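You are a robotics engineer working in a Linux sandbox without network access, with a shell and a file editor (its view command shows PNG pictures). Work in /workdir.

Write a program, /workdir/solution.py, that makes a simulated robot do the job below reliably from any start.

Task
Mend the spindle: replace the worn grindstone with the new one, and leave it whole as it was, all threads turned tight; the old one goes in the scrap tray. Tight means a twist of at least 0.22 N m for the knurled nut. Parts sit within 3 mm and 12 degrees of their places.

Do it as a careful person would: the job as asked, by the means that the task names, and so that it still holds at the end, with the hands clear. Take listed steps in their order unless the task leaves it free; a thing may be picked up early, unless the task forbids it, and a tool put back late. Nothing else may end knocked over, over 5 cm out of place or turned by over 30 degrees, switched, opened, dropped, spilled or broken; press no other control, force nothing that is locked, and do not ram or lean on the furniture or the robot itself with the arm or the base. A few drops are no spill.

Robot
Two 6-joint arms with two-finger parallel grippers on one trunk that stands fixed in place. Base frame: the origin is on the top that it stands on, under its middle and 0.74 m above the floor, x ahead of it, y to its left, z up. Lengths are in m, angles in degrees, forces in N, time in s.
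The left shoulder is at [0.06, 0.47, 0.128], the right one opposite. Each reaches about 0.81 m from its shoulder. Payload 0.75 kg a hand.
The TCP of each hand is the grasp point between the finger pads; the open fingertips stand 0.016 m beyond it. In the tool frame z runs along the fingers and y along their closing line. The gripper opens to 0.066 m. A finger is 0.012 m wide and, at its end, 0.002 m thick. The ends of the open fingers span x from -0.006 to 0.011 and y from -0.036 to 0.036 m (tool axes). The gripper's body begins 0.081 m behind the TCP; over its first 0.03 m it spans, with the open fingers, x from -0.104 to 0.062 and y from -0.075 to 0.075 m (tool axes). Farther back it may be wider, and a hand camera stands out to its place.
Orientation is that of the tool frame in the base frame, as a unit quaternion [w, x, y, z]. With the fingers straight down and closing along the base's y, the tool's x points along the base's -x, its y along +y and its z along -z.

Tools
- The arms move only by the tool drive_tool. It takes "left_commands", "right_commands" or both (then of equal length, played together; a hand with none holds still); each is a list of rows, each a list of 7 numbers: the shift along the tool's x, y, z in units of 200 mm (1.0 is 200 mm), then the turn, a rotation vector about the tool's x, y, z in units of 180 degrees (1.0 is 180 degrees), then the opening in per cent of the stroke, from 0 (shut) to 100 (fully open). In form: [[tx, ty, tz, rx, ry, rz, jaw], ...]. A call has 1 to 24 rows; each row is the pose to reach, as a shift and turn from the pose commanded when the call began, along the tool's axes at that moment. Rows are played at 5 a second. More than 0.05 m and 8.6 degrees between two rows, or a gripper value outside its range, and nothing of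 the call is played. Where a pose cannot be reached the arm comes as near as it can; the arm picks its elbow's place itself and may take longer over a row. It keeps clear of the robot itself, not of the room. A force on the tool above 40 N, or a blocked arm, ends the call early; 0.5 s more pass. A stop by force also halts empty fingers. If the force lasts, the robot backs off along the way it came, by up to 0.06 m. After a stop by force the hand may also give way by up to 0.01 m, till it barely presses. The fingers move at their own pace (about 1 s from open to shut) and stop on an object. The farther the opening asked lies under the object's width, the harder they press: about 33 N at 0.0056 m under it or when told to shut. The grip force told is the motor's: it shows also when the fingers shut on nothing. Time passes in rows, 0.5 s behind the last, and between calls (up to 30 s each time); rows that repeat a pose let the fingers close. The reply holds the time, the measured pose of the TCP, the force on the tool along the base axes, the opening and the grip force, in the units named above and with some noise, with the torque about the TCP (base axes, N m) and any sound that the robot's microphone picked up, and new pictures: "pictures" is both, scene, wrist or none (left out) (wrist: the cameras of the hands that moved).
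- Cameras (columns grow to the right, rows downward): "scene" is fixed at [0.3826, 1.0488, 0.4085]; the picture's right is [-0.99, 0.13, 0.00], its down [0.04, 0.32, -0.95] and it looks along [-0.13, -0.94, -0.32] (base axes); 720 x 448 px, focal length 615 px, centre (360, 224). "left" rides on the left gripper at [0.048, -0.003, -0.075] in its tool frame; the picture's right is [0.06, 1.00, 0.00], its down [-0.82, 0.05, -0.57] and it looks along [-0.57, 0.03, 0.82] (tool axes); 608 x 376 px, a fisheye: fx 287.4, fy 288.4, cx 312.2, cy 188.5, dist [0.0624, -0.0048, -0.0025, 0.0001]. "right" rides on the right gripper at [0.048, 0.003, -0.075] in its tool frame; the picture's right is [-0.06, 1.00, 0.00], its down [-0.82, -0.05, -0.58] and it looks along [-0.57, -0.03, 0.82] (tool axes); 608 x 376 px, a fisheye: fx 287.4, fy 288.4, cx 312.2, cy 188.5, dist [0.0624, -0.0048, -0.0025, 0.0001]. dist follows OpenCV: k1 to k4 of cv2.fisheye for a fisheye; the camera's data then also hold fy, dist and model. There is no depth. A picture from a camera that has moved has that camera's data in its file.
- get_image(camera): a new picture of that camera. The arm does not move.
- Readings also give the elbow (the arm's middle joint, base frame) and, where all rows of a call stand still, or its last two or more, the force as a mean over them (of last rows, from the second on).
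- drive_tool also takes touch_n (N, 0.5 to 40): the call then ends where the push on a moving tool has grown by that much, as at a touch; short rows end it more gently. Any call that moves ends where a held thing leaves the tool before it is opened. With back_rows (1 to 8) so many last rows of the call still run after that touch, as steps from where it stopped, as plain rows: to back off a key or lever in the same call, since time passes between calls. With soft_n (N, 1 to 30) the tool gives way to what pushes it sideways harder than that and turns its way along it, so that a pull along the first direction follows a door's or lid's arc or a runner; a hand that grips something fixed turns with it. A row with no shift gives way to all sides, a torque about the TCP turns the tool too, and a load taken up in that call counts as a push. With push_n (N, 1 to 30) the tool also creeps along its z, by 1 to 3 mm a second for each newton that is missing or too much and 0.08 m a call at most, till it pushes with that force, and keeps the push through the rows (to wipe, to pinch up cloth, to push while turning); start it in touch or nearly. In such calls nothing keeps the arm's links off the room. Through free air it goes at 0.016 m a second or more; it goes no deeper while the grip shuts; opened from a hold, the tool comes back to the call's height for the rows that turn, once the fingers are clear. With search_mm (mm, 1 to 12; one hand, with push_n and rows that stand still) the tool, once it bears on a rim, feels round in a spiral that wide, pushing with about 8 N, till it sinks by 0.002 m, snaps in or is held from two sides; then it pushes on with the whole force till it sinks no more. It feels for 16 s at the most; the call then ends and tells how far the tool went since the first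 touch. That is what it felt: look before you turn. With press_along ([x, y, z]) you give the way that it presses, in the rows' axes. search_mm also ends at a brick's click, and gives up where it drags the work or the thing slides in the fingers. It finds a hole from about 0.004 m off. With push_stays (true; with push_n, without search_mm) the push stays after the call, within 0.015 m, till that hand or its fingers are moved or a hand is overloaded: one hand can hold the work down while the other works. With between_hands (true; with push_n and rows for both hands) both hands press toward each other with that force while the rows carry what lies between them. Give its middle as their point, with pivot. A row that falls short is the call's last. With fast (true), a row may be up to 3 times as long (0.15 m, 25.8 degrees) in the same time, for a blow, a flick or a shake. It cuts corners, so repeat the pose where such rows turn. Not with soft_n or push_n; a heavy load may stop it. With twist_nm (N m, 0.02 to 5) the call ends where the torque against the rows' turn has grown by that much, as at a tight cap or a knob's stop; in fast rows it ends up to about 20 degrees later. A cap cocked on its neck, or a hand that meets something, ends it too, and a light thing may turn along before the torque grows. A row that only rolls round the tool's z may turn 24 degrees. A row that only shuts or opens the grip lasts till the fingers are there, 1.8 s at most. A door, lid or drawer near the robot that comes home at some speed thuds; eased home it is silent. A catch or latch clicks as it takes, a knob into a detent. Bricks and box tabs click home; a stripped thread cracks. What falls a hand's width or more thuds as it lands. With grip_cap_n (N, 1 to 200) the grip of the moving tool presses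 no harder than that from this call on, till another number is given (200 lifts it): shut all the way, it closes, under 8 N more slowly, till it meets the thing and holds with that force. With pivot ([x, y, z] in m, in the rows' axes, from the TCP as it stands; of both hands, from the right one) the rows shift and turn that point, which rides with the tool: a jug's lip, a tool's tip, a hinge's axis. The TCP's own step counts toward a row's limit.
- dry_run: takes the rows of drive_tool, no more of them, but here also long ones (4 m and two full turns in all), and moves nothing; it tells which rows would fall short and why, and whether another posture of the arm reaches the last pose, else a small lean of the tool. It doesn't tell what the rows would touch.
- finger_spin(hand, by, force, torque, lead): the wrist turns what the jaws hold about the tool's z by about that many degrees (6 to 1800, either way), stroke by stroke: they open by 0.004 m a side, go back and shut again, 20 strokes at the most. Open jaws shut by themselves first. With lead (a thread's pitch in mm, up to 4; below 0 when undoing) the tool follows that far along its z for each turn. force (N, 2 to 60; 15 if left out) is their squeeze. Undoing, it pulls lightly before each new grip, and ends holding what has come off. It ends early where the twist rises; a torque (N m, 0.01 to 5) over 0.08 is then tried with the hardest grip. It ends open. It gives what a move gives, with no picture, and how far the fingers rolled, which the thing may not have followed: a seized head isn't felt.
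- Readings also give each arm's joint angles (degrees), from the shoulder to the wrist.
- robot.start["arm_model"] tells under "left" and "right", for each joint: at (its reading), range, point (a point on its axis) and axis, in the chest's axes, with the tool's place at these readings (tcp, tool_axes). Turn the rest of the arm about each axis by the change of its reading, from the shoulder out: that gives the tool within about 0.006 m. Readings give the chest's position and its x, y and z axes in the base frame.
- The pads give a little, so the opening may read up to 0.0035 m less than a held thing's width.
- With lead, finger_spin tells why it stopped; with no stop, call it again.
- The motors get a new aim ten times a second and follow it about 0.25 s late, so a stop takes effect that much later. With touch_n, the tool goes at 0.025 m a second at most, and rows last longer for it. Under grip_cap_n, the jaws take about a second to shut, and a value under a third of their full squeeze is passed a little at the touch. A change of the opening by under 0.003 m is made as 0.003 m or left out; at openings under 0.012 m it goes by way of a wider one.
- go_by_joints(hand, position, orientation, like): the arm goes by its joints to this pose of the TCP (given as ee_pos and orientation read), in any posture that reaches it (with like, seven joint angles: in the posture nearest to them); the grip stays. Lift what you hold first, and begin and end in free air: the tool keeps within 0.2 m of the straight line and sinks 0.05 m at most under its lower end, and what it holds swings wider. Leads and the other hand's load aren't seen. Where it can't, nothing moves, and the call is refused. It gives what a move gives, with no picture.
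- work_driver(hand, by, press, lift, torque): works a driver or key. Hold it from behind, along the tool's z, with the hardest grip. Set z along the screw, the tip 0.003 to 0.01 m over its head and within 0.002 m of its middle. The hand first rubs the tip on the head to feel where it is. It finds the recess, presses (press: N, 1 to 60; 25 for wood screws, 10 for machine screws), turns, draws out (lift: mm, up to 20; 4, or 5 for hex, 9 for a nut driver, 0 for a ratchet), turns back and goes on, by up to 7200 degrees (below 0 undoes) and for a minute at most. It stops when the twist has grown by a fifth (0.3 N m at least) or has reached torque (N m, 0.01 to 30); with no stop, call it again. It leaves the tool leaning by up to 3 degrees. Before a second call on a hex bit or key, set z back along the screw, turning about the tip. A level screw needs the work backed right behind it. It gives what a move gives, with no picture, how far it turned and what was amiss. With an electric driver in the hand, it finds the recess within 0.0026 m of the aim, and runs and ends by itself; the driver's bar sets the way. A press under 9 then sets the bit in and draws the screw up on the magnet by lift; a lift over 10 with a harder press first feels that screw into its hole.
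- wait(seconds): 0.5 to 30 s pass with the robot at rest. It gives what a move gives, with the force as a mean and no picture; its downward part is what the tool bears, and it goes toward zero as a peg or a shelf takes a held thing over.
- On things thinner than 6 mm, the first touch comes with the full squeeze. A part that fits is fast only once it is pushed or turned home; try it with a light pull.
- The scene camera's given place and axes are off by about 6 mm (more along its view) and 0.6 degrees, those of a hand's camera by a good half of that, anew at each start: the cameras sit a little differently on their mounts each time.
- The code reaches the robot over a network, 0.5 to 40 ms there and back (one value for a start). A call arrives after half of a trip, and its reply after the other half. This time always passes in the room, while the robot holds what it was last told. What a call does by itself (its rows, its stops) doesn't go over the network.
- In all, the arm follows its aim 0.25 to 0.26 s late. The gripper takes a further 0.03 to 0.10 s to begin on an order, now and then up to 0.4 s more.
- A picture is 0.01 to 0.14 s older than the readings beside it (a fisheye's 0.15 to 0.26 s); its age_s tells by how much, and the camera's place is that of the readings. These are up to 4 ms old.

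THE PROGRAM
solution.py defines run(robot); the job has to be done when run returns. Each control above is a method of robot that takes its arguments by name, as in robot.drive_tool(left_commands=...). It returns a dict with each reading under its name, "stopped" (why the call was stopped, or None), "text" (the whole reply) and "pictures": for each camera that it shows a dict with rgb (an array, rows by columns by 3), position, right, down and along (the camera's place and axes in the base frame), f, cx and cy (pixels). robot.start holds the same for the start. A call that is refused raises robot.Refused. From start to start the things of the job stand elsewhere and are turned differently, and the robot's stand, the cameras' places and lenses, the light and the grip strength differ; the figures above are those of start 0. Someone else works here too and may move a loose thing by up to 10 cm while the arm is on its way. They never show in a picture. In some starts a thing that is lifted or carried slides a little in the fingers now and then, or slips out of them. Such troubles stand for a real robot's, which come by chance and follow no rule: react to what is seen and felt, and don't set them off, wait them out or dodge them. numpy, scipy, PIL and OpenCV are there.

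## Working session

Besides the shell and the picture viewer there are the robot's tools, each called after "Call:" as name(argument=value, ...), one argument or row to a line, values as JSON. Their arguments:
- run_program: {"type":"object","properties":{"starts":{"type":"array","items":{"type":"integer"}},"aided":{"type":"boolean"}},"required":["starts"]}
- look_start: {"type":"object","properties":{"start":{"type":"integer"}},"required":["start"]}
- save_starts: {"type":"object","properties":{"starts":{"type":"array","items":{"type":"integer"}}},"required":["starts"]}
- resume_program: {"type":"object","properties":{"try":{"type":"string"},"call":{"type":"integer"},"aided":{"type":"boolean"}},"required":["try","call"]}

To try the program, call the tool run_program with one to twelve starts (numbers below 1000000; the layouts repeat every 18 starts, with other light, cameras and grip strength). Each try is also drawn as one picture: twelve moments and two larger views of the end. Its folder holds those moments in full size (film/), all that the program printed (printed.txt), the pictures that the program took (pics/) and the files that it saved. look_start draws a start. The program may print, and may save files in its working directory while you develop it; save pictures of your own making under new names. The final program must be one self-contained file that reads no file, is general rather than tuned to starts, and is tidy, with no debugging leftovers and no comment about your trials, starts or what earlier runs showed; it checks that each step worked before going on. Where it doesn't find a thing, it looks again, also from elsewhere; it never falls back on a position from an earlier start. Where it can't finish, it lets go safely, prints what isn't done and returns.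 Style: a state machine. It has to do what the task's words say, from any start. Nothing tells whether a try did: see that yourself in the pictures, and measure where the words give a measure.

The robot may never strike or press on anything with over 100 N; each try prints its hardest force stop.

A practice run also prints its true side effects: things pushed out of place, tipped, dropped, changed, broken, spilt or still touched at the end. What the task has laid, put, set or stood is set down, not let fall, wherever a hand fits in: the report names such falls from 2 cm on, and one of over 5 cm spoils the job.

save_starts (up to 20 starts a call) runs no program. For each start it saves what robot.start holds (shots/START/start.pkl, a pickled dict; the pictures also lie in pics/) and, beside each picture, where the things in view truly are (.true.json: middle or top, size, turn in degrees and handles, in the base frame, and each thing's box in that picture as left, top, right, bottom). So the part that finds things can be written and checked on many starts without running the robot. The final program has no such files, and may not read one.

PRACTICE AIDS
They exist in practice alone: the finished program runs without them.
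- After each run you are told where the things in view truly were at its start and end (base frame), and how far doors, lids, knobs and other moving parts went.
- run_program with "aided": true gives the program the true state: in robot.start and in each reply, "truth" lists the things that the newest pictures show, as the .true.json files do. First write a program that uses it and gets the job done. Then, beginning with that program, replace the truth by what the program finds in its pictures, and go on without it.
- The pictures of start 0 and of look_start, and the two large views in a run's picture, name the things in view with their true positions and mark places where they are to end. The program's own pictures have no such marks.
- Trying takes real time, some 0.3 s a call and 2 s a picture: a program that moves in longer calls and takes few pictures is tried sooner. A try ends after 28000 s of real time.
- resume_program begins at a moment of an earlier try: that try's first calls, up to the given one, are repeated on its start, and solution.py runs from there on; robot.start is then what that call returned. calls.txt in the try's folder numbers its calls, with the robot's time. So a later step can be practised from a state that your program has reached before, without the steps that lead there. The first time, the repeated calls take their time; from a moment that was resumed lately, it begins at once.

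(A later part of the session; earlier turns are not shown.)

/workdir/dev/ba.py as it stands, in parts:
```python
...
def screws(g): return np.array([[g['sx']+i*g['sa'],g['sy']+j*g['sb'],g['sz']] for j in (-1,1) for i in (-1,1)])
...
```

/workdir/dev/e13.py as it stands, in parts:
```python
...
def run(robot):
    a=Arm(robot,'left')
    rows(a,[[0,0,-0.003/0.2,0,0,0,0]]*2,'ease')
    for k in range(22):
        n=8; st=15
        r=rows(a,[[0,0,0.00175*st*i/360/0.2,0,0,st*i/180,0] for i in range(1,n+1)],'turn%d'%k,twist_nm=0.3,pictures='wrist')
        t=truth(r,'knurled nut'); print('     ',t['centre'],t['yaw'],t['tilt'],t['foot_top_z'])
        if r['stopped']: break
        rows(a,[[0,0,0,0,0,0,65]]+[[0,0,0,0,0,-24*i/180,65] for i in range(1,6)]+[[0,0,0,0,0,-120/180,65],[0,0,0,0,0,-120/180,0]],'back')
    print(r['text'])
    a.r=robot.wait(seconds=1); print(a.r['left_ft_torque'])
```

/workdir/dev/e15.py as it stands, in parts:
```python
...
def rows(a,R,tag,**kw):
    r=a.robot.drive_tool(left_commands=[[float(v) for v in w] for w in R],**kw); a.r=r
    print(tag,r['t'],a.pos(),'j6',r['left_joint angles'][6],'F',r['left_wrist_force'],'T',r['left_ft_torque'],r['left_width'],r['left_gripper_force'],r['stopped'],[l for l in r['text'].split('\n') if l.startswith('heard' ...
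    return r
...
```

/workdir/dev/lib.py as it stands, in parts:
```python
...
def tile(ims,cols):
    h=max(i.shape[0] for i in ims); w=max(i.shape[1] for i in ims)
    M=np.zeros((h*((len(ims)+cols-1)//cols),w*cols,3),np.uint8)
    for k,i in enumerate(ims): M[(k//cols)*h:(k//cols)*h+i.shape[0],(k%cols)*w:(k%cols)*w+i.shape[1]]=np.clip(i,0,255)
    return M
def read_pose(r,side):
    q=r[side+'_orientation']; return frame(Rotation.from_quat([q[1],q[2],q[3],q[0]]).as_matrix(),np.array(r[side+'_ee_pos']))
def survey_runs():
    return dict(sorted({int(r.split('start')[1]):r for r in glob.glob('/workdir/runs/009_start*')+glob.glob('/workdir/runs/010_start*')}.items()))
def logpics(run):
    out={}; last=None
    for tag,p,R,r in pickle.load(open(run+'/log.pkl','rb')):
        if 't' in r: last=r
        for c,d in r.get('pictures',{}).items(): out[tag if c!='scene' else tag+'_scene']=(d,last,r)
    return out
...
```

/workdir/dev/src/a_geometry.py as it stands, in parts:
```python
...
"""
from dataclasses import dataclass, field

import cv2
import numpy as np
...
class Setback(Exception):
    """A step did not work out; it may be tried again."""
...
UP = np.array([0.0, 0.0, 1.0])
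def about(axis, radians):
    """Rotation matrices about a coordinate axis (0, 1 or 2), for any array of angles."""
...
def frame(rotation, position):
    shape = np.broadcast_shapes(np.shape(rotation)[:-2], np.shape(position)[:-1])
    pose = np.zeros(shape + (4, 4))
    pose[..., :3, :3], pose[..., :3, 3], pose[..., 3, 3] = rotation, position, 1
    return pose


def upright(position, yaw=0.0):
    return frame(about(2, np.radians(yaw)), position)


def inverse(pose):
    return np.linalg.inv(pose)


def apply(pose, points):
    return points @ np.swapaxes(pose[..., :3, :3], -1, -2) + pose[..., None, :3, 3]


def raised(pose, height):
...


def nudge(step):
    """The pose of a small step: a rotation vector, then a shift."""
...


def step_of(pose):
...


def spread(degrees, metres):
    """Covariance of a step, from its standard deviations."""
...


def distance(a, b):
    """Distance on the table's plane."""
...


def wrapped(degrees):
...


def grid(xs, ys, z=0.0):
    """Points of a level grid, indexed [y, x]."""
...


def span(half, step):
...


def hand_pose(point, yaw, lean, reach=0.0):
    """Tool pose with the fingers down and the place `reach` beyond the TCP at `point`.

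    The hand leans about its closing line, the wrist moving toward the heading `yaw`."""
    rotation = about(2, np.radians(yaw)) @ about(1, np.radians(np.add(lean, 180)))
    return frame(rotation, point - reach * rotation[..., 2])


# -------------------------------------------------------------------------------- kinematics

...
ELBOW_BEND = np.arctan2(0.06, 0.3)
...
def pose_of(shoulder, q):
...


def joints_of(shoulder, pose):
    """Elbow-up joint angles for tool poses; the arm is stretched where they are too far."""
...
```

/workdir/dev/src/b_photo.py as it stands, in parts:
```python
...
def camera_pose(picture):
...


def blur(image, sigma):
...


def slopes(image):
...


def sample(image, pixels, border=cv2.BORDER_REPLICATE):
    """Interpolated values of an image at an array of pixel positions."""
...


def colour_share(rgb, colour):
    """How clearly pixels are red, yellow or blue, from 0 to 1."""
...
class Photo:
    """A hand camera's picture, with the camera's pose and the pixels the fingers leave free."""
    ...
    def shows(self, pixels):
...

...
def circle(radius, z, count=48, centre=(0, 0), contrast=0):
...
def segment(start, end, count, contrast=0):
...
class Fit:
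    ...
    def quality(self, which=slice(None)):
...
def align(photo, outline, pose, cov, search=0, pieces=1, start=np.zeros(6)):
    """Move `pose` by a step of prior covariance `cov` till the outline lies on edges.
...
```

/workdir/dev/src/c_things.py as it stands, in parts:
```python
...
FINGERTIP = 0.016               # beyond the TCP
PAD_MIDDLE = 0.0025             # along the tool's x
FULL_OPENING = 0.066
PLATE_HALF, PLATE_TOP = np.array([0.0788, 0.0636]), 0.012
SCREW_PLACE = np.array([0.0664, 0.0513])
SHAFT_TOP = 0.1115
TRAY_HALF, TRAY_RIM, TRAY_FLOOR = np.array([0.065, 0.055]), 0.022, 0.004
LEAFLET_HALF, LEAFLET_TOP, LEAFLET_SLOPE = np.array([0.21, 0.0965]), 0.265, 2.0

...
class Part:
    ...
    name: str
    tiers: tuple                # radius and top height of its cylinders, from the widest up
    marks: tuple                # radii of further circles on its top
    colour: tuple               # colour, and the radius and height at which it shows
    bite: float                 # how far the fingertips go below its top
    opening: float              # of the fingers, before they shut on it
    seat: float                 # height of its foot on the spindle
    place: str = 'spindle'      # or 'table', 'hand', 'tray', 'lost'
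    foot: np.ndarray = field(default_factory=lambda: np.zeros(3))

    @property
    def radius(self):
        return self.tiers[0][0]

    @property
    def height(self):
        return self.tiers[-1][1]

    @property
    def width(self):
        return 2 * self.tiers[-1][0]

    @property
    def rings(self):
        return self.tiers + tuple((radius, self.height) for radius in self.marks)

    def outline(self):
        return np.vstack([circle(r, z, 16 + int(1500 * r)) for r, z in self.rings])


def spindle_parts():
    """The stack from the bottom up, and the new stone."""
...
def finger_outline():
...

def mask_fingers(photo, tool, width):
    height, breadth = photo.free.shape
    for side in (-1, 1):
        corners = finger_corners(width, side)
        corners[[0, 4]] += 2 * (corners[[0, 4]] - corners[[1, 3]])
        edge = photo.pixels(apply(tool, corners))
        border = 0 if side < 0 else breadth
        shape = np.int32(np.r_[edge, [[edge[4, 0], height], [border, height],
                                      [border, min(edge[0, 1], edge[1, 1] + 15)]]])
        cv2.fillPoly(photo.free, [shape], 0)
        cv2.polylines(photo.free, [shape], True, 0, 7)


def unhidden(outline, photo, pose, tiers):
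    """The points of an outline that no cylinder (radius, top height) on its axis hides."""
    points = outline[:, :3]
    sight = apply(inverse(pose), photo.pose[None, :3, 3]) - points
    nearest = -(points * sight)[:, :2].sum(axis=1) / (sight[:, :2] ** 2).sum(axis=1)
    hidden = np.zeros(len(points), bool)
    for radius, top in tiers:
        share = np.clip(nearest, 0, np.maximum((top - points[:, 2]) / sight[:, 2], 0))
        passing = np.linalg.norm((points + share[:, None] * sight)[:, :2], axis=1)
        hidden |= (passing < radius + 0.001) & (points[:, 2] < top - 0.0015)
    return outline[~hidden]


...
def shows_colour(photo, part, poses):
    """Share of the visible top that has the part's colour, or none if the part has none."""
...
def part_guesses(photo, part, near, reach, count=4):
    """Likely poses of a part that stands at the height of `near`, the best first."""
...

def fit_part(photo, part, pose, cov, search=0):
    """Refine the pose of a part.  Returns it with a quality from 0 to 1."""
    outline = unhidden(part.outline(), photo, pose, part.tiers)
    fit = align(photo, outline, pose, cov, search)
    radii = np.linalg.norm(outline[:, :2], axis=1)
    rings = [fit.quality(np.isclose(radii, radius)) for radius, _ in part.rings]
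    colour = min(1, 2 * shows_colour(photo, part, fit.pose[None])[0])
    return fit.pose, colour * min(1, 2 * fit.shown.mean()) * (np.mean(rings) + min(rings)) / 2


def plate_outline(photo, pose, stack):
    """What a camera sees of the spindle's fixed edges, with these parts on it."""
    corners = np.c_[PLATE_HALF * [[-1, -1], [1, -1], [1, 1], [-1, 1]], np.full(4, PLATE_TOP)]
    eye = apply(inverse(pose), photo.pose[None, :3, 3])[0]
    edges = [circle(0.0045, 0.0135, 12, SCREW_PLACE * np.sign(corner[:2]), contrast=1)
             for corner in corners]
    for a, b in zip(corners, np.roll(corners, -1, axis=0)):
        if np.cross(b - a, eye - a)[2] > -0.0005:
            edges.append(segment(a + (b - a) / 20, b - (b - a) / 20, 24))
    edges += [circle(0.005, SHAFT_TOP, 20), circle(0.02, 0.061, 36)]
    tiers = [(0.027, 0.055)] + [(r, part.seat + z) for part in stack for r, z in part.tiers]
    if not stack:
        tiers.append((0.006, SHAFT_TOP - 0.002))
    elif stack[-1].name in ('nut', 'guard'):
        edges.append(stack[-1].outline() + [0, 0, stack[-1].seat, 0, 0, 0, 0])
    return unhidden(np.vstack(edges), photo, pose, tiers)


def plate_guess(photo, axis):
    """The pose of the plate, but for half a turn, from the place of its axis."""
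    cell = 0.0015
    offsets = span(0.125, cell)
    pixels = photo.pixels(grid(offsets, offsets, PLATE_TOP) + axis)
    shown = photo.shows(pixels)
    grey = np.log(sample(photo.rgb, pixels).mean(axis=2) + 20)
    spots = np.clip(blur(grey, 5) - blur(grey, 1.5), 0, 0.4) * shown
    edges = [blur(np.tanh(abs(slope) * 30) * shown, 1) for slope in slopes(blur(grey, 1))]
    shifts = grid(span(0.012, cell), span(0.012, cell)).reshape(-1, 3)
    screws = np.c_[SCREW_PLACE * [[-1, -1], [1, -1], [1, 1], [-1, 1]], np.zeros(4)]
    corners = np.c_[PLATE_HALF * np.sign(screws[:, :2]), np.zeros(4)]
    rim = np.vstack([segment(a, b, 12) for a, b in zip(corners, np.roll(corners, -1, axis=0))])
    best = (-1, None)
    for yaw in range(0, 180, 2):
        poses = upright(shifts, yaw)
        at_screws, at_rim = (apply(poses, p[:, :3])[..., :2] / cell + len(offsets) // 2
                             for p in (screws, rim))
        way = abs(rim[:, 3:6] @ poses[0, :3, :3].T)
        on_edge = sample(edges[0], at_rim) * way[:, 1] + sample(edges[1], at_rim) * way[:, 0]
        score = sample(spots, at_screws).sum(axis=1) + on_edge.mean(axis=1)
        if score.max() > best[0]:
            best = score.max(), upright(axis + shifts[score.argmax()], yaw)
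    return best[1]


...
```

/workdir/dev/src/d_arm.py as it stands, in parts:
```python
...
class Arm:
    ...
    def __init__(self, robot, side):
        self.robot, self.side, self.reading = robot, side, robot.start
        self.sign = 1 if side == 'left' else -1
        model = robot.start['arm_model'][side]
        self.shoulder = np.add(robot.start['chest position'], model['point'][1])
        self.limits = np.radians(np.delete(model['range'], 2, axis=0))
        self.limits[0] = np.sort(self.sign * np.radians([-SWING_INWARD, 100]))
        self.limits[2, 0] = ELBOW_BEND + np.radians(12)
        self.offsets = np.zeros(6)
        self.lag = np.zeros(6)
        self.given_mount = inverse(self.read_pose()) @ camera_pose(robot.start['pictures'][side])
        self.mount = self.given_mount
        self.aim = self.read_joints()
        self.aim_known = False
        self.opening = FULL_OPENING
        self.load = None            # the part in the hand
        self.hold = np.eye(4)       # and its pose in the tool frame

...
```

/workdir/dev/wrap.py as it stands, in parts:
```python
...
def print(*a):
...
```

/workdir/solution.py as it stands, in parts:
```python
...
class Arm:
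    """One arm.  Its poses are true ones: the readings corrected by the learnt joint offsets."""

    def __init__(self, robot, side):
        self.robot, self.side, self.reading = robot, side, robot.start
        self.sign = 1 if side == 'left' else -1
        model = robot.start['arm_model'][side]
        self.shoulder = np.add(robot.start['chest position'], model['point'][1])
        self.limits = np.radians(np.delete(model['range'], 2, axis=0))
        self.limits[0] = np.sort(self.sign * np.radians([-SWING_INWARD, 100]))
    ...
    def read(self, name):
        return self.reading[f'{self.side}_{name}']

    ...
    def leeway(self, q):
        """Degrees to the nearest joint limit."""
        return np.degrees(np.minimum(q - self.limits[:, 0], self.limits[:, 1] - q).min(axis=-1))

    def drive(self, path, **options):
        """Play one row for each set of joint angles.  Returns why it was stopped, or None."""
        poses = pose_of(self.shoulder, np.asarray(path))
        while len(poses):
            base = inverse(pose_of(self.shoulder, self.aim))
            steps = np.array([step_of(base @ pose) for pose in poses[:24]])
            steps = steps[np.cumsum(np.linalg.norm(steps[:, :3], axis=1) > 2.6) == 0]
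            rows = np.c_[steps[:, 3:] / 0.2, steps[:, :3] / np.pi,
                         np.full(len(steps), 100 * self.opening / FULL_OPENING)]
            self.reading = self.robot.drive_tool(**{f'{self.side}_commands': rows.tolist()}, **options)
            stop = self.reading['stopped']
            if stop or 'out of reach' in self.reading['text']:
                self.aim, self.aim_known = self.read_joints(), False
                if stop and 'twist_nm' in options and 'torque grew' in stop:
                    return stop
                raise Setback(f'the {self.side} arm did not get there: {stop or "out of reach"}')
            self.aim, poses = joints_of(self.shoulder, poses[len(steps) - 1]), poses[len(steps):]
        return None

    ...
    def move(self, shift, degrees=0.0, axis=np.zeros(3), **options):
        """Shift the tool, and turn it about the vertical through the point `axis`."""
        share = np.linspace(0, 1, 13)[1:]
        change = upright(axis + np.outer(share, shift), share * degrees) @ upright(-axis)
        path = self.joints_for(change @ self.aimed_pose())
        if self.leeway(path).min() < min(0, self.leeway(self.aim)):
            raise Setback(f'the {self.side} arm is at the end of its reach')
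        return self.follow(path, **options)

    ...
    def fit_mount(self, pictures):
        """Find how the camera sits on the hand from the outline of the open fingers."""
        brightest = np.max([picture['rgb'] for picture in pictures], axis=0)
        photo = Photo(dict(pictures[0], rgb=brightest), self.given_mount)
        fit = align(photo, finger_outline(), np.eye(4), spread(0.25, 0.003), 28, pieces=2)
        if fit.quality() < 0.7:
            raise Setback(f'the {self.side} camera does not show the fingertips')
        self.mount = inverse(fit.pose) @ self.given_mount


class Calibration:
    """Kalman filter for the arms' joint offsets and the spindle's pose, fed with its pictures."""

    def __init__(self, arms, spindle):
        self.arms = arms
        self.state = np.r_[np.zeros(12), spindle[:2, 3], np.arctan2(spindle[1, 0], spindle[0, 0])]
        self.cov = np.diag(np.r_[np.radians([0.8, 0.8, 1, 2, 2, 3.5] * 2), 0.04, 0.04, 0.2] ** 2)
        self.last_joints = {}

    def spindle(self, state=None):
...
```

```bash
cd /workdir; cat > /tmp/a.py <<'E'
import sys; sys.path.insert(0,'/workdir/dev')
from lib import *
for run,tags in (('012',('ins','press','lower','seat','set')),('014',None),('017',('ins',))):
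    L=pickle.load(open(f'runs/{run}_start0/log.pkl','rb'))
    print(run,sorted({l[0] for l in L if 't' in l[3]}))
    for tag,p,R,r in L:
        if 't' in r and (tags is None or tag.startswith(tags)) and p[2]<.16: print(f'{tag:8s} aimz {p[2]*1e3:.1f} z {r["left_ee_pos"][2]*1e3:.1f} exy',np.round((np.array(r['left_ee_pos'])-p)[:2]*1e3,1),r['left_wrist_force'],r['left_width'])
E
python3 /tmp/a.py | cut -c1-200 | head -70; grep -h -i -m3 "reach\|short" runs/00[78]*/printed.txt runs/009*/printed.txt runs/010*/printed.txt runs/00[2-6]*/printed.txt | cut -c1-330 | sort | uniq | head -12
```

```text
012 ['b', 'carry', 'corr', 'down', 'insert', 'lift', 'open', 'over', 'shut', 'sync', 'up']
insert   aimz 133.0 z 132.3 exy [-40.8 768.2] [4.1, -12.5, 4.7] 0.0
insert   aimz 123.0 z 126.4 exy [-40.8 767.6] [3.5, -11.6, 5.1] 0.0
insert   aimz 113.0 z 114.5 exy [-41.6 768.8] [4.1, -11.6, 3.2] 0.0
insert   aimz 103.0 z 105.0 exy [-41.2 768.4] [4.2, -13.5, 5.1] 0.0
014 ['b', 'carry', 'corr', 'down', 'insert', 'lift', 'over', 'shut', 'sync', 'up']
down     aimz 79.5 z 78.8 exy [-1.6  1.9] [0.3, -0.4, 2.6] 0.066
down     aimz 19.5 z 22.1 exy [-1.8 -1.4] [1.0, -0.7, 2.3] 0.066
shut     aimz 19.5 z 20.5 exy [-2.7 -0.2] [0.5, -0.8, 4.6] 0.032
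down     aimz 142.0 z 143.5 exy [-0.1 -1.2] [0.8, -1.6, 2.9] 0.032
b        aimz 154.0 z 145.7 exy [-2.   1.3] [-1.6, 1.7, -3.4] 0.032
corr     aimz 142.0 z 140.7 exy [ 0.2 -0.2] [1.1, -1.4, 0.9] 0.032
b        aimz 154.0 z 143.7 exy [-1.3  2. ] [-1.0, 1.0, -3.9] 0.032
corr     aimz 142.0 z 140.0 exy [0.4 1.5] [2.4, -1.9, 1.9] 0.032
b        aimz 154.0 z 143.0 exy [-1.3  3. ] [-1.6, 1.6, -3.5] 0.032
corr     aimz 142.0 z 140.6 exy [0.1 1.2] [0.9, -0.8, 1.5] 0.032
insert   aimz 137.0 z 135.1 exy [-0.9  1.2] [0.8, -1.3, 2.6] 0.032
insert   aimz 132.0 z 130.9 exy [-0.1  1.2] [0.2, -0.9, 8.6] 0.032
insert   aimz 127.0 z 130.8 exy [-0.1  1.2] [-1.6, 1.8, 17.0] 0.032
017 ['', 'ins', 'open', 'shut', 'sync']
ins      aimz 155.0 z 154.1 exy [-0.5  1.6] [0.4, -1.9, 1.4] 0.025
ins      aimz 140.0 z 149.2 exy [ 2.6 -2.1] [1.6, -1.2, 22.3] 0.025
          0.08 left hand would fall short: row 2 (row 2: the arm would meet the robot's body; short by 0.021 m and 0.0 degrees; no clear posture reaches the last pose from here; it does with the tool turned by [-11.0, 11.0, 0.0] degrees about the base axes)
          0.08 left hand would fall short: row 2 (row 2: the arm would meet the robot's body; short by 0.032 m and 0.0 degrees; no clear posture reaches the last pose from here; it does with the tool turned by [-11.0, 11.0, 0.0] degrees about the base axes)
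          0.08 left hand would fall short: row 2 (row 2: the arm would meet the robot's body; short by 0.064 m and 0.0 degrees; no clear posture reaches the last pose from here)
left 0.0 0.12 left hand would fall short: row 3 (row 3: the arm would meet the robot's body; short by 0.122 m and 0.0 degrees; no clear posture reaches the last pos
left 0.0 0.12 left hand would fall short: row 3 (row 3: the arm would meet the robot's body; short by 0.124 m and 0.0 degrees; no clear posture reaches the last pos
left 0.1 0.12 left hand would fall short: row 3 (row 3: the arm would meet the robot's body; short by 0.096 m and 0.0 degrees; no clear posture reaches the last pos
left 0.1 0.12 left hand would fall short: row 3 (row 3: the arm would meet the robot's body; short by 0.099 m and 0.0 degrees; no clear posture reaches the last pos
left 0.2 0.12 left hand would fall short: row 3 (row 3: the arm would meet the robot's body; short by 0.074 m and 0.0 degrees; no clear posture reaches the last pos
left 0.2 0.12 left hand would fall short: row 3 (row 3: the arm would meet the robot's body; short by 0.075 m and 0.0 degrees; no clear posture reaches the last pos
{'stopped': None, 'text': 'left hand would fall short: row 2 (row 2: the arm is stretched; short by 0.446 m and 0.0 degrees; no clear posture reaches the last pose from here)', 'left hand would fall short': 'row 2 (row 2: the arm is stretched; short by 0.446 m and 0.0 degrees; no clear posture reaches the last pose from here)', 
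```

```bash
cd /workdir; cat > /tmp/a.py <<'E'
import sys; sys.path.insert(0,'/workdir/dev')
from lib import *
seen=set()
for f in glob.glob('runs/0*/log.pkl'):
    try: L=pickle.load(open(f,'rb'))
    except Exception as e: continue
    for l in L:
        r=l[-1]
        if not isinstance(r,dict): continue
        for k,v in r.items():
            if k not in seen and not k.startswith(('left_','right_','chest')) and k not in('text','pictures','truth','t','arm_model'):
                seen.add(k); print(f[5:16],repr(k),'->',str(v)[:260])
        if r.get('stopped') and r['stopped'][:25] not in seen: seen.add(r['stopped'][:25]); print('   STOP',r['stopped'][:300])
E
python3 /tmp/a.py; grep -h "grew" runs/01[56]*/out.txt | head -3 | cut -c1-400
```

```text
010_start5/ 'stopped' -> None
010_start5/ "left joints allow a turn about the tool's z of" -> [190.0, -150.0]
010_start5/ "right joints allow a turn about the tool's z of" -> [170.0, -170.0]
010_start5/ 'taken' -> 
003_start0/ 'heard' -> pop
003_start0/ 'stopped in row 7 (left hand)' -> the force on the tool changed by as much as was asked; the commanded pose now lies on the row's line, as far along as the tool got
   STOP stopped in row 7 (left hand): the force on the tool changed by as much as was asked; the commanded pose now lies on the row's line, as far along as the tool got
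006_start0/ 'stopped in row 8 (left hand)' -> the force on the tool changed by as much as was asked; the commanded pose now lies on the row's line, as far along as the tool got
   STOP stopped in row 8 (left hand): the force on the tool changed by as much as was asked; the commanded pose now lies on the row's line, as far along as the tool got
006_start0/ 'left hand out of reach, approached as far as the arm can' -> row 5 (row 5: the arm would meet the robot's body; short by 0.009 m and 0.0 degrees)
006_start0/ 'stopped in row 9 (left hand)' -> the force on the tool changed by as much as was asked; the commanded pose now lies on the row's line, as far along as the tool got
   STOP stopped in row 9 (left hand): the force on the tool changed by as much as was asked; the commanded pose now lies on the row's line, as far along as the tool got
012_start0/ 'stopped in row 3 (left hand)' -> the held thing left the tool; the commanded pose is now the measured one
   STOP stopped in row 3 (left hand): the held thing left the tool; the commanded pose is now the measured one
004_start0/ 'fingers rolled' -> -360.0
004_start0/ 'strokes' -> 4
turn17 799.4 [0.2517 0.1816 0.1137] j6 -105.2 F [-1.3, 2.7, -0.6] T [-0.21, -0.08, -0.01] 0.0323 32.8 stopped in row 8 (left hand): the torque grew by the amount asked; the commanded pose is now the measured one []
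stopped in row 8 (left hand): the torque grew by the amount asked; the commanded pose is now the measured one
```

```bash
cd /workdir; tail -8 runs/015_start0/out.txt | cut -c1-170; echo; cut -c1-150 runs/016_start0/out.txt | head -40; grep -n -B3 -A1 "pop" runs/003_start0/printed.txt | cut -c1-200 | head -20; grep -n "finger_spin" runs/00[2-6]*/solution.py | cut -c1-200
```

```text
right_gripper_force: 0.0
right_joint angles: [0.1, -19.0, 0.0, 90.8, 0.0, 109.0, 0.1]
right_elbow: [0.0189, -0.4699, 0.4311]
left joints allow a turn about the tool's z of: [70.0, -280.0]
chest position: [0.0, 0.0001, 0.1279]
chest axes: [[1.0, 0.0, 0.0], [0.0, 1.0, 0.0], [0.0, 0.0, 1.0]]
stopped in row 8 (left hand): the torque grew by the amount asked; the commanded pose is now the measured one
[-0.36, -0.18, 0.0]

turn0 802.0 [0.2519 0.1817 0.1138] j6 -105.2 F [-2.0, 2.5, -0.4] T [-0.26, -0.12, 0.14] 0.0323 33.0 None []
turn1 803.1 [0.2519 0.1817 0.1138] j6 -105.5 F [-1.5, 1.5, -0.2] T [-0.26, -0.2, 0.31] 0.0323 32.8 None []
      [0.247, 0.177, 0.107] 99.0 0 [0.1, 0.114]
turn2 804.2 [0.2521 0.1817 0.1138] j6 -106.8 F [-0.3, -1.2, 0.1] T [0.02, -0.02, 0.38] 0.0323 33.0 None []
turn3 805.3 [0.2522 0.1818 0.1138] j6 -108.0 F [0.3, -2.1, 0.5] T [0.07, 0.04, 0.39] 0.0323 33.1 None []
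      [0.247, 0.177, 0.107] 98.0 0 [0.1, 0.114]
turn4 806.4 [0.2524 0.1818 0.1138] j6 -109.3 F [-0.2, -0.5, 0.9] T [0.02, -0.04, 0.42] 0.0323 32.7 None []
turn5 807.5 [0.2527 0.1818 0.1137] j6 -111.0 F [0.1, -0.7, 0.6] T [0.13, 0.01, 0.41] 0.0323 33.2 None []
      [0.247, 0.177, 0.107] 97.0 0 [0.1, 0.114]
turn6 808.6 [0.2531 0.1818 0.1137] j6 -112.8 F [0.0, -0.7, 0.2] T [0.12, 0.05, 0.39] 0.0323 32.7 None []
turn7 809.7 [0.2534 0.1819 0.1138] j6 -114.0 F [0.4, -2.6, -0.1] T [0.21, 0.09, 0.37] 0.0323 33.3 None []
      [0.247, 0.177, 0.107] 96.0 0 [0.1, 0.114]
turn8 810.8 [0.2552 0.1817 0.1136] j6 -119.5 F [3.0, -4.6, 0.0] T [0.2, 0.12, 0.25] 0.0315 32.9 None []
turn9 812.0 [0.2561 0.1811 0.1137] j6 -123.1 F [5.3, -6.1, -0.2] T [0.25, 0.14, 0.26] 0.031 33.0 None []
      [0.247, 0.177, 0.107] 96.0 0 [0.1, 0.114]
turn10 813.1 [0.257  0.181  0.1136] j6 -126.6 F [5.6, -6.9, 0.4] T [0.34, -0.02, 0.35] 0.031 32.9 None []
turn11 814.2 [0.2577 0.1805 0.1136] j6 -129.1 F [4.7, -5.7, -0.3] T [0.2, -0.06, 0.51] 0.0307 33.0 None []
      [0.247, 0.177, 0.107] 96.0 0 [0.1, 0.114]
turn12 815.4 [0.2587 0.1799 0.1135] j6 -133.3 F [6.9, -9.0, -2.8] T [0.01, -0.17, 0.48] 0.0305 32.4 None []
turn13 816.5 [0.2595 0.1793 0.1137] j6 -137.1 F [8.1, -11.0, -5.3] T [0.16, -0.16, 0.58] 0.03 33.0 None []
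      [0.247, 0.177, 0.107] 95.0 0 [0.1, 0.114]
turn14 817.6 [0.2607 0.1775 0.1138] j6 -142.9 F [13.3, -16.1, -6.5] T [0.26, 0.0, 0.3] 0.0285 32.7 None []
turn15 818.7 [0.2613 0.1765 0.1138] j6 -145.9 F [13.5, -16.3, -3.9] T [0.23, -0.01, 0.4] 0.0278 32.5 None []
      [0.247, 0.177, 0.107] 95.0 0 [0.1, 0.114]
turn16 819.8 [0.2619 0.1756 0.114 ] j6 -150.0 F [12.0, -15.2, -9.3] T [-0.06, -0.24, 0.42] 0.027 33.4 None []
turn17 820.9 [0.2627 0.174  0.114 ] j6 -154.8 F [15.2, -20.9, -8.6] T [0.06, -0.16, 0.32] 0.0257 32.9 None []
      [0.247, 0.177, 0.107] 95.0 0 [0.1, 0.114]
turn18 822.0 [0.2633 0.1719 0.1146] j6 -159.5 F [16.7, -23.0, -9.8] T [-0.09, -0.3, 0.2] 0.0232 32.6 None []
turn19 823.1 [0.2632 0.1708 0.1151] j6 -162.7 F [18.9, -27.8, -8.4] T [0.17, -0.25, 0.31] 0.0222 32.9 None []
      [0.247, 0.177, 0.107] 95.0 0 [0.1, 0.114]
turn20 824.2 [0.2632 0.1697 0.1153] j6 -165.9 F [17.5, -25.1, -11.1] T [-0.14, -0.33, 0.43] 0.0213 33.1 None []
turn21 825.2 [0.2639 0.1636 0.1199] j6 -171.8 F [1.3, -3.8, 0.2] T [0.04, 0.09, 0.01] 0.0 26.0 stopped in row 3 (left hand): the force on the tool pas
      [0.247, 0.177, 0.107] 95.0 0 [0.1, 0.114]
turn22 826.3 [0.2654 0.165  0.1201] j6 -175.4 F [2.5, -4.2, 0.8] T [0.08, 0.07, 0.01] 0.0 26.2 None []
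turn23 827.0 [0.2654 0.165  0.12  ] j6 -175.4 F [2.6, -1.8, 1.3] T [0.03, 0.02, 0.05] 0.0 25.7 None []
      [0.247, 0.177, 0.107] 95.0 0 [0.1, 0.114]
turn24 827.8 [0.2654 0.165  0.12  ] j6 -175.5 F [2.4, -1.8, 0.7] T [0.0, 0.09, 0.06] 0.0 26.0 None []
turn25 828.5 [0.2654 0.165  0.1201] j6 -175.1 F [1.7, -1.2, 1.3] T [0.04, 0.0, -0.01] 0.0 25.7 None []
      [0.247, 0.177, 0.107] 95.0 0 [0.1, 0.114]
runs/004_start0/solution.py:67:        r=robot.finger_spin(hand='left',by=-360,force=30,lead=-1.5); a.note('spin',r); brief(r); a.r['truth']=a.pic('spin%d'%k)['truth']; tr(a,'knurled nut','clamp flang
runs/005_start0/solution.py:63:        r=robot.finger_spin(hand='left',by=-360,force=20,lead=-1.75); a.note('spin',r); brief(r); a.r['truth']=a.pic('spin%d'%k)['truth']; tr(a,'knurled nut')
```

```bash
cd /workdir; python3 - <<'E'
import re
p='dev/src/a_geometry.py'; s=open(p).read()
old=s[s.index('def hand_pose('):s.index('# -------------------------------------------------------------------------------- kinematics')]
new='''def heading(vector):
    return np.degrees(np.arctan2(vector[..., 1], vector[..., 0]))


def angle_between(a, b):
    """Degrees by which the orientations of poses differ."""
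    trace = (a[..., :3, :3] * b[..., :3, :3]).sum(axis=(-1, -2))
    return np.degrees(np.arccos(np.clip((trace - 1) / 2, -1, 1)))


def hand_pose(point, yaw, lean, at=np.zeros(3)):
    """Tool pose with the fingers down and the place `at` of the tool frame at `point`.

    The hand leans about its closing line, the wrist moving toward the heading `yaw`."""
    rotation = about(2, np.radians(yaw)) @ about(1, np.radians(np.add(lean, 180)))
    return frame(rotation, point - (rotation @ np.asarray(at)[..., None])[..., 0])


'''
s=s.replace(old,new).replace("from dataclasses import dataclass, field\n","from dataclasses import dataclass, field\nfrom enum import Enum\n")
open(p,'w').write(s)

p='dev/src/c_things.py'; s=open(p).read()
s=s.replace('''    foot: np.ndarray = field(default_factory=lambda: np.zeros(3))
''','''    foot: np.ndarray = field(default_factory=lambda: np.zeros(3))
    yaw: float = 0.0            # the guard is open toward its -y
    home: np.ndarray = None     # its pose on the spindle
    stance: np.ndarray = None   # the pose of the hand that holds it there
''')
s=s.replace('''    def outline(self):
        return np.vstack([circle(r, z, 16 + int(1500 * r)) for r, z in self.rings])
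''','''    @property
    def pose(self):
        return upright(self.foot, self.yaw)

    def outline(self):
        return np.vstack([circle(r, z, 16 + int(1500 * r)) for r, z in self.rings])

    def hull(self):
        """Points on the rims of its foot and its top."""
        rims = ((self.radius, 0), (self.radius / 2, 0)) + self.tiers
        return np.vstack([circle(r, z, 12)[:, :3] for r, z in rims])

    def grip(self, foot, yaw, lean):
        """The tool pose in which the middle of the pads meets it."""
        tilt = np.radians(lean)
        depth = (self.bite - FINGER_HALF * abs(np.sin(tilt))) / 2
        pad = np.multiply.outer(FINGERTIP - depth / np.cos(tilt), UP) + [PAD_MIDDLE, 0, 0]
        return hand_pose(foot + np.multiply.outer(self.height - depth, UP), yaw, lean, pad)
''')
s=s.replace("PAD_MIDDLE = 0.0025             # along the tool's x\n","PAD_MIDDLE = 0.0025             # along the tool's x\nFINGER_HALF = 0.005\n")
s=s.replace("SHAFT_TOP = 0.1115\n","SHAFT_TOP = 0.1115\nGUARD_GAP = 55                  # half the angle of its open side\n")
s=s.replace('''def unhidden(''','''def mask_part(photo, part, pose):
    shape = cv2.convexHull(np.int32(photo.pixels(apply(pose, part.hull()))))
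    cv2.fillPoly(photo.free, [shape], 0)
    cv2.polylines(photo.free, [shape], True, 0, 15)


def unhidden(''')
old=s[s.index('def fit_part('):s.index('def plate_guess(')]
new='''def fit_part(photo, part, pose, cov, search=0):
    """Refine the pose of a part, with `cov` for its top.  Returns it and a quality up to 1."""
    outline = unhidden(part.outline(), photo, pose, part.tiers)
    outline[:, 2] -= part.height
    top = upright(part.height * UP)
    fit = align(photo, outline, pose @ top, cov, search)
    pose = fit.pose @ inverse(top)
    radii = np.linalg.norm(outline[:, :2], axis=1)
    rings = [fit.quality(np.isclose(radii, radius)) for radius, _ in part.rings]
    colour = min(1, 2 * shows_colour(photo, part, pose[None])[0])
    return pose, colour * min(1, 2 * fit.shown.mean()) * (np.mean(rings) + min(rings)) / 2


def guard_fit(photo, guard, foot, yaws):
    """For each yaw: how well the guard's open side then agrees with the red of its wall."""
    wall = np.array([circle(guard.radius, z, 120)[:, :3] for z in (0.012, 0.024, 0.036)])
    sight = photo.pose[:2, 3] - foot[:2] - wall[0, :, :2]
    facing = (sight * wall[0, :, :2]).sum(axis=1) / np.linalg.norm(sight, axis=1) / guard.radius
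    pixels = photo.pixels(wall + foot)
    red = (2 * sample(colour_share(photo.rgb, 'red'), pixels) - 1) * photo.shows(pixels)
    is_open = abs(wrapped(heading(wall[0]) - np.c_[yaws] + 90)) < GUARD_GAP
    return np.where(is_open, -1, 1) @ (red.mean(axis=0) * np.maximum(facing - 0.2, 0))


def plate_outline(photo, pose, guard):
    """What a camera sees of the edges of the plate and of the guard on it."""
    corners = np.c_[PLATE_HALF * CORNERS, np.full(4, PLATE_TOP)]
    eye = apply(inverse(pose), photo.pose[None, :3, 3])[0]
    edges = [circle(0.0045, 0.0135, 12, screw, contrast=1) for screw in SCREW_PLACE * CORNERS]
    for a, b in zip(corners, np.roll(corners, -1, axis=0)):
        if np.cross(b - a, eye - a)[2] > -0.0005:
            edges.append(segment(a + (b - a) / 20, b - (b - a) / 20, 24))
    edges.append(guard.outline() + [0, 0, guard.seat, 0, 0, 0, 0])
    return unhidden(np.vstack(edges), photo, pose, [(r, guard.seat + z) for r, z in guard.tiers])


'''
s=s.replace(old,new)
s=s.replace("screws = np.c_[SCREW_PLACE * [[-1, -1], [1, -1], [1, 1], [-1, 1]], np.zeros(4)]\n    corners = np.c_[PLATE_HALF * np.sign(screws[:, :2]), np.zeros(4)]","screws, corners = (np.c_[half * CORNERS, np.zeros(4)] for half in (SCREW_PLACE, PLATE_HALF))")
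s=s.replace("FULL_OPENING = 0.066\n","FULL_OPENING = 0.066\nCORNERS = np.array([[-1, -1], [1, -1], [1, 1], [-1, 1]])\n")
s+='''

def print_map(photo):
    """Near 1 where a photo shows print on bright paper, near -1 where it does not."""
    grey = photo.rgb.mean(axis=2)
    paper = cv2.dilate(grey, np.ones((13, 13)))
    ink = np.clip((paper - grey - 2 * photo.grain) / (0.15 * paper + 1) - 0.5, 0, 1)
    marked = np.minimum(np.hypot(*slopes(grey)) / (0.03 * paper + 1), 1) * ink
    bright = paper > 0.7 * np.percentile(grey[photo.free > 0], 75)
    return (2 * np.minimum(blur(marked * bright * photo.free, 5) / 0.12, 1) - 1) * photo.free


def find_leaflet(photos, spindle):
    """The pose of the leaflet's stand, which faces the spindle; None where none is near."""
    face = grid(span(LEAFLET_HALF[0] - 0.015, 0.035), np.linspace(0.015, LEAFLET_TOP - 0.015, 7))
    x, z, _ = face.reshape(-1, 3).T
    face = np.c_[x, z / LEAFLET_SLOPE - LEAFLET_HALF[1], z]
    maps = [print_map(photo) for photo in photos]

    def scores(poses):
        total = np.zeros(len(poses))
        for photo, printed in zip(photos, maps):
            eye = apply(inverse(poses), photo.pose[None, :3, 3])[:, 0] - face.mean(axis=0)
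            facing = eye @ [0, -LEAFLET_SLOPE, 1] / np.linalg.norm(eye, axis=1)
            seen = sample(printed, photo.pixels(apply(poses, face)), cv2.BORDER_CONSTANT)
            total += seen.mean(axis=1) * np.clip(facing, 0, 1)
        return total

    places = grid(span(0.6, 0.025), span(0.6, 0.025)).reshape(-1, 3)
    places = places[abs(distance(places, [0, 0]) - 0.38) < 0.22]
    poses = np.vstack([upright(places + spindle, heading(places) - 90 + turn)
                       for turn in span(48, 12)])
    for step in (0.012, 0.005):
        best = poses[np.argmax(scores(poses))]
        shifts = grid(span(3 * step, step), span(3 * step, step)).reshape(-1, 3)
        poses = best @ np.vstack([upright(shifts, turn) for turn in span(900 * step, 300 * step)])
    score = scores(poses)
    return poses[np.argmax(score)] if score.max() > 0.1 else None


def bare_table(photos, spindle, points):
    """Which points of a grid some photo shows to be plain table top, like that at the spindle."""
    bare = np.zeros(points.shape[:2], bool)
    for photo in photos:
        pixels = photo.pixels(points)
        shade = np.log(blur(sample(photo.rgb, pixels), 0.8) + 10)
        plain = photo.shows(pixels) & (np.hypot(*slopes(shade)).max(axis=2) < 0.035)
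        plain &= distance(points, photo.pose[:3, 3]) < 1.5 * photo.pose[2, 3]
        near = plain & (abs(distance(points, spindle) - 0.14) < 0.04)
        if near.sum() > 100:
            change = shade - np.median(shade[near], axis=0)
            alike = (np.ptp(change, axis=2) < 0.05) & (abs(change.mean(axis=2)) < 0.3)
            bare |= plain & alike
    return bare
'''
open(p,'w').write(s)
E
cat > dev/src/d_arm.py <<'E'


# ---------------------------------------------------------------------------------------- arm

SWING_INWARD = 76.7             # farther toward the middle, the arm would meet the trunk
PLAY = np.radians([0.3, 0.7, 0.75, 0.25, 0.4, 0.15])    # lost motion where a joint reverses


class Arm:
    """One arm.  Its poses are true ones: the readings corrected by the learnt joint offsets."""

    def __init__(self, robot, side):
        self.robot, self.side, self.reading = robot, side, robot.start
        self.sign = 1 if side == 'left' else -1
        model = robot.start['arm_model'][side]
        self.shoulder = np.add(robot.start['chest position'], model['point'][1])
        self.limits = np.radians(np.delete(model['range'], 2, axis=0))
        self.limits[0] = np.sort(self.sign * np.radians([-SWING_INWARD, 100]))
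        self.limits[2, 0] = ELBOW_BEND + np.radians(12)
        self.rest_pose = hand_pose([0.3, 0.42 * self.sign, 0.325], 0, 0)
        self.given_mount = inverse(self.read_pose()) @ camera_pose(robot.start['pictures'][side])
        self.mount = self.given_mount
        self.offsets = np.zeros(6)
        self.aim = self.read_joints()
        self.slack = np.zeros(6)    # where each joint's aim stands within its play
        self.opening = FULL_OPENING
        self.load = None            # the part in the hand
        self.hold = np.eye(4)       # and its pose in the tool frame

    def read(self, name):
        return self.reading[f'{self.side}_{name}']

    def read_pose(self):
        w, x, y, z = self.read('orientation')
        return frame(Rotation.from_quat([x, y, z, w]).as_matrix(), np.array(self.read('ee_pos')))

    def read_joints(self):
        return joints_of(self.shoulder, self.read_pose())

    def pose(self):
        return pose_of(self.shoulder, self.read_joints() + self.offsets)

    def height(self):
        return self.pose()[2, 3]

    def twist(self):
        """The torque on the tool about its own axis."""
        return np.dot(self.read('ft_torque'), self.read_pose()[:3, 2])

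    def joints_for(self, pose):
        return joints_of(self.shoulder, pose) - self.offsets

    def leeway(self, q):
        """Degrees to the nearest joint limit."""
        return np.degrees(np.minimum(q - self.limits[:, 0], self.limits[:, 1] - q).min(axis=-1))

    def drive(self, aims, **options):
        """Play one row for each set of joint aims.  Returns whether a twist limit ended it."""
        poses = pose_of(self.shoulder, np.asarray(aims))
        while len(poses):
            base = inverse(pose_of(self.shoulder, self.aim))
            steps = np.array([step_of(base @ pose) for pose in poses[:24]])
            steps = steps[np.cumsum(np.linalg.norm(steps[:, :3], axis=1) > 2.8) == 0]
            rows = np.c_[steps[:, 3:] / 0.2, steps[:, :3] / np.pi,
                         np.full(len(steps), 100 * self.opening / FULL_OPENING)]
            options[f'{self.side}_commands'] = rows.tolist()
            self.reading = self.robot.drive_tool(**options)
            stop = self.reading['stopped']
            if stop or 'out of reach' in self.reading['text']:
                self.aim, self.slack = self.read_joints(), np.zeros(6)
                if stop and 'twist_nm' in options and 'torque grew' in stop:
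                    return True
                raise Setback(f'the {self.side} arm did not get there: {stop or "out of reach"}')
            self.aim, poses = joints_of(self.shoulder, poses[len(steps) - 1]), poses[len(steps):]
        return False

    def follow(self, path, pace=0.035, turn=8.0, rest=0, **options):
        """Make the joints read as a path says, by `pace` metres and `turn` degrees a row.

        The aims lead by as much as the joints trail now, and take up the play at reversals."""
        trail, corners = self.aim - self.slack - self.read_joints(), [self.aim]
        for q, change in zip(path, np.diff(np.vstack([self.read_joints(), path]), axis=0)):
            moves = abs(change) > np.radians(0.08)
            self.slack = np.where(moves, np.sign(change) * PLAY / 2, self.slack)
            corners.append(q + trail + self.slack)
        fine = np.linspace(corners[:-1], corners[1:], 12, axis=1).reshape(-1, 6)
        poses = pose_of(self.shoulder, fine)
        shifts = np.linalg.norm(np.diff(poses[:, :3, 3], axis=0), axis=1)
        turns = angle_between(poses[:-1], poses[1:])
        time = np.r_[0, np.cumsum(np.maximum(shifts / pace, turns / turn) + 1e-9)]
        moments = np.linspace(0, time[-1], int(np.ceil(time[-1])) + 1)[1:]
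        rows = np.array([np.interp(moments, time, joint) for joint in fine.T]).T
        return self.drive(np.r_[rows, np.tile(rows[-1], (rest, 1))], **options)

    def move(self, rise, degrees=0.0, axis=np.zeros(3), **options):
        """Raise the tool, and turn it about the vertical through the point `axis`."""
        count = int(max(abs(rise) / 0.01, abs(degrees) / 8)) + 1
        share = np.arange(1, count + 1) / count
        change = upright(axis + np.outer(share, rise * UP), share * degrees) @ upright(-axis)
        path = self.joints_for(change @ self.pose())
        if self.leeway(path).min() < min(0, self.leeway(self.read_joints()) - 0.5):
            raise Setback(f'the {self.side} arm is at the end of its reach')
        return self.follow(path, **options)

    def steer(self, pose):
        """One step toward a pose nearby."""
        self.follow([0.2 * self.read_joints() + 0.8 * self.joints_for(pose)], pace=0.01)

    def settle(self, pose):
        """Come down to a pose from just above it, till the tool is well centred there."""
        for attempt in range(5):
            for height in (0.01, 0.004, -0.001):
                self.steer(raised(pose, height))
            if distance(self.pose()[:3, 3], pose[:3, 3]) < 0.0007 + 0.0002 * attempt:
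                return

    def lower(self, pose):
        """Go on down to a pose in short steps.  Returns whether something holds the tool up."""
        for _ in range(60):
            left = self.height() - pose[2, 3]
            if left < 0.0012:
                break
            before, step = (self.aim, self.slack), min(left + 0.0005, 0.005)
            self.steer(raised(pose, left - step))
            if step > 0.0035 and self.height() - pose[2, 3] > left - 0.3 * step:
                self.drive([before[0]])
                self.slack = before[1]
                return True
        return False

    def set_fingers(self, opening):
        self.opening = opening
        self.drive([self.aim] * 2)

    def grips(self, part):
        return self.opening == 0 and -0.004 < self.read('width') - part.width < 0.0025

    def place_photo(self, photo):
        photo.pose = pose_of(self.shoulder, photo.joints + self.offsets) @ self.mount
        return photo

    def photo_of(self, picture):
        photo = Photo(picture, self.mount)
        mask_fingers(photo, self.read('width'))
        photo.joints = joints_of(self.shoulder, camera_pose(picture) @ inverse(self.given_mount))
        return self.place_photo(photo)

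    def picture(self):
        return self.robot.get_image(camera=self.side)['pictures'][self.side]

    def photo(self):
        return self.photo_of(self.picture())

    def fit_mount(self, pictures):
        """Find how the camera sits on the hand from the outline of the open fingers."""
        brightest = np.max([picture['rgb'] for picture in pictures], axis=0)
        photo = Photo(dict(pictures[0], rgb=brightest), self.given_mount)
        fit = align(photo, finger_outline(), np.eye(4), spread(0.25, 0.003), 28, pieces=2)
        if fit.quality() < 0.7:
            raise Setback(f'the {self.side} camera does not show the fingertips')
        self.mount = inverse(fit.pose) @ self.given_mount


class Calibration:
    """Kalman filter for the arms' joint offsets and the spindle's pose, fed with its pictures."""

    def __init__(self, arms, guard):
        self.arms, self.guard = arms, guard
        self.state = np.zeros(15)
        self.cov = np.diag(np.r_[np.radians([0.8, 0.8, 1, 2, 2, 3.5] * 2), 0.04, 0.04, 0.2] ** 2)
        self.last_joints = {}

    def spindle(self, state=None):
        x, y, yaw = (self.state if state is None else state)[12:]
        return upright([x, y, 0], np.degrees(yaw))

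    def learn(self, arm, photo, near):
        """Take in a photo that may show the guarded spindle near a point.  Returns if it did."""
        guesses = part_guesses(arm.place_photo(photo), self.guard, near, 0.09, 1)
        if not guesses or guesses[0][0] < 0.15:
            return False
        guess = plate_guess(photo, guesses[0][1][:3, 3] * [1, 1, 0])
        if not self.last_joints:
            self.state[12:] = *guess[:2, 3], np.radians(heading(guess[:3, 0]))
        own = 6 * self.arms.index(arm) + np.arange(6)
        cov = self.cov.copy()
        moved = np.linalg.norm(photo.joints - self.last_joints.get(arm, photo.joints))
        cov[own, own] += np.radians(0.02 + 0.15 * moved) ** 2

        def seen(state):
            camera = pose_of(arm.shoulder, photo.joints + state[own]) @ arm.mount
            return inverse(camera) @ self.spindle(state)

        slope = np.array([step_of(inverse(seen(self.state)) @ seen(self.state + d)) / 1e-5
                          for d in 1e-5 * np.eye(15)]).T
        prior = slope @ cov @ slope.T + spread(0.05, 0.0002)
        pose = self.spindle()
        start = min((step_of(inverse(pose) @ guess @ upright(np.zeros(3), yaw))
                     for yaw in (0, 180)), key=np.linalg.norm)
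        outline = plate_outline(photo, pose @ nudge(start), self.guard)
        fit = align(photo, outline, pose, prior, search=10, start=start)
        if fit.quality() < 0.55 or fit.match.sum() < 80:
            return False
        gain = cov @ slope.T @ np.linalg.inv(prior)
        self.state = self.state + gain @ fit.step
        self.cov = cov - gain @ (prior - fit.cov) @ gain.T
        self.last_joints[arm] = photo.joints
        for k, each in enumerate(self.arms):
            each.offsets = self.state[6 * k:6 * k + 6]
        return True
E
python3 - <<'E'
p='/workdir/dev/src/c_things.py'; s=open(p).read()
s=s.replace('''def mask_fingers(photo, tool, width):
''','''def mask_fingers(photo, width):
    """Mark the fingers in a photo whose pose is given in the tool frame."""
''').replace("edge = photo.pixels(apply(tool, corners))","edge = photo.pixels(corners)")
open(p,'w').write(s)
E
cat > dev/t_cal.py <<'E'
from lib import *
import time
class Fake:
    def __init__(s,start): s.start=pickle.load(open(f'/workdir/shots/{start}/start.pkl','rb'))
def survey(s,run,verbose=True):
    P=logpics(run); T={}
    for d,last,r in P.values():
        for t in r.get('truth',[]):
            if 'centre' in t: T[t['name']]=t
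    rb=Fake(s); arms=[Arm(rb,'left'),Arm(rb,'right')]; parts=spindle_parts(); guard=parts[3]; views=[]
    for a in arms:
        pics=[P[a.side+str(k)][0] for k in range(3)]; a.fit_mount(pics)
        for k,d in enumerate(pics): views.append((a,a.photo_of(d),k))
    cal=Calibration(arms,guard); o=f'{s}:'; near=np.r_[T['wheel guard']['centre'][:2],.012]
    for a,ph,k in views:
        if cal.learn(a,ph,near): o+=f' {a.side[0]}{k}'
    for v in views: v[0].place_photo(v[1])
    S=cal.spindle()
    if verbose: print(o,'err',np.round((S[:2,3]-T['wheel guard']['centre'][:2])*1e3),round(wrapped(2*(np.degrees(cal.state[14])-T['wheel guard']['yaw']))/2,1),np.round(np.degrees(cal.state[:12]),1))
    return arms,cal,views,T
if __name__=='__main__':
  R={s:survey(s,run) for s,run in survey_runs().items()}
  for s,(arms,cal,views,T) in R.items():
    for a in arms: a.robot=None
  pickle.dump({s:([(a.side,a in cal.last_joints,ph.__dict__,k) for a,ph,k in views],cal.spindle(),T) for s,(arms,cal,views,T) in R.items()},open('/tmp/surv.pkl','wb'))
E
time python3 dev/t_cal.py
```

```text
0: l1 l2 err [-0.  1.] -0.3 [-0.  -0.2 -0.1 -0.5 -0.7 -3.   0.   0.   0.   0.   0.   0. ]
1: l1 l2 err [1. 1.] -0.1 [-0.  -0.2 -0.1 -0.9 -0.4 -2.2  0.   0.   0.   0.   0.   0. ]
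2: l1 l2 err [-6.  2.] -0.2 [ 0.  -0.4  0.1  0.   0.9 -1.7 -0.  -0.  -0.  -0.  -0.  -0. ]
3: l1 l2 r1 err [3. 5.] -0.9 [-2.   0.  -1.1  3.7 -0.6 -1.1 -0.2  0.3 -0.9  1.3  2.3  2.2]
4: l2 err [-5.  4.] -7.2 [ 0.  -0.2 -0.2 -0.3 -0.2  0.3 -0.  -0.  -0.  -0.  -0.  -0. ]
5: l0 l1 l2 err [-14.  -3.] -1.4 [ 0.1 -0.3 -0.3 -2.4  3.1  5.8 -0.  -0.  -0.  -0.  -0.  -0. ]
6: l1 r1 r2 err [-7. -2.] 0.8 [-0.8  0.1 -1.  -1.6  3.3 -4.7 -0.1 -0.1 -1.6  2.1  1.4  1.9]
7: l1 l2 err [2. 2.] -0.5 [-0.  -0.2 -0.2 -0.6 -1.3 -0.3 -0.  -0.  -0.  -0.  -0.  -0. ]
8: l2 err [22. 14.] 0.4 [ 0.   0.6  0.9  0.8 -1.8  0.5  0.   0.   0.   0.   0.   0. ]
9: l1 l2 err [5. 8.] 0.8 [ 0.1 -0.  -0.6  3.3  1.3  2.2  0.   0.   0.   0.   0.   0. ]
11: l1 l2 r1 err [-3.  2.] -0.5 [-0.1 -0.  -0.5 -0.1  1.2 -1.2  0.1 -0.6 -1.1  2.7  1.4  2.1]
13: l1 r1 err [ 1. -2.] 1.9 [-1.1  0.2 -1.1  1.5  2.8  0.8  0.9  0.7 -0.4 -3.5  0.2  0.7]
15: err [-10. -10.] 0.0 [0. 0. 0. 0. 0. 0. 0. 0. 0. 0. 0. 0.]
16: l1 err [-10. -12.] 1.5 [-0.   0.5  0.7 -0.  -1.7  0.2  0.   0.   0.   0.   0.   0. ]
17: l1 r1 r2 err [3. 5.] 1.3 [ 0.3 -0.1 -1.4  2.3  4.5 -2.   1.9  0.1 -0.6 -0.6 -3.2  3. ]
real	0m24.558s
user	0m17.983s
sys	0m7.019s
```

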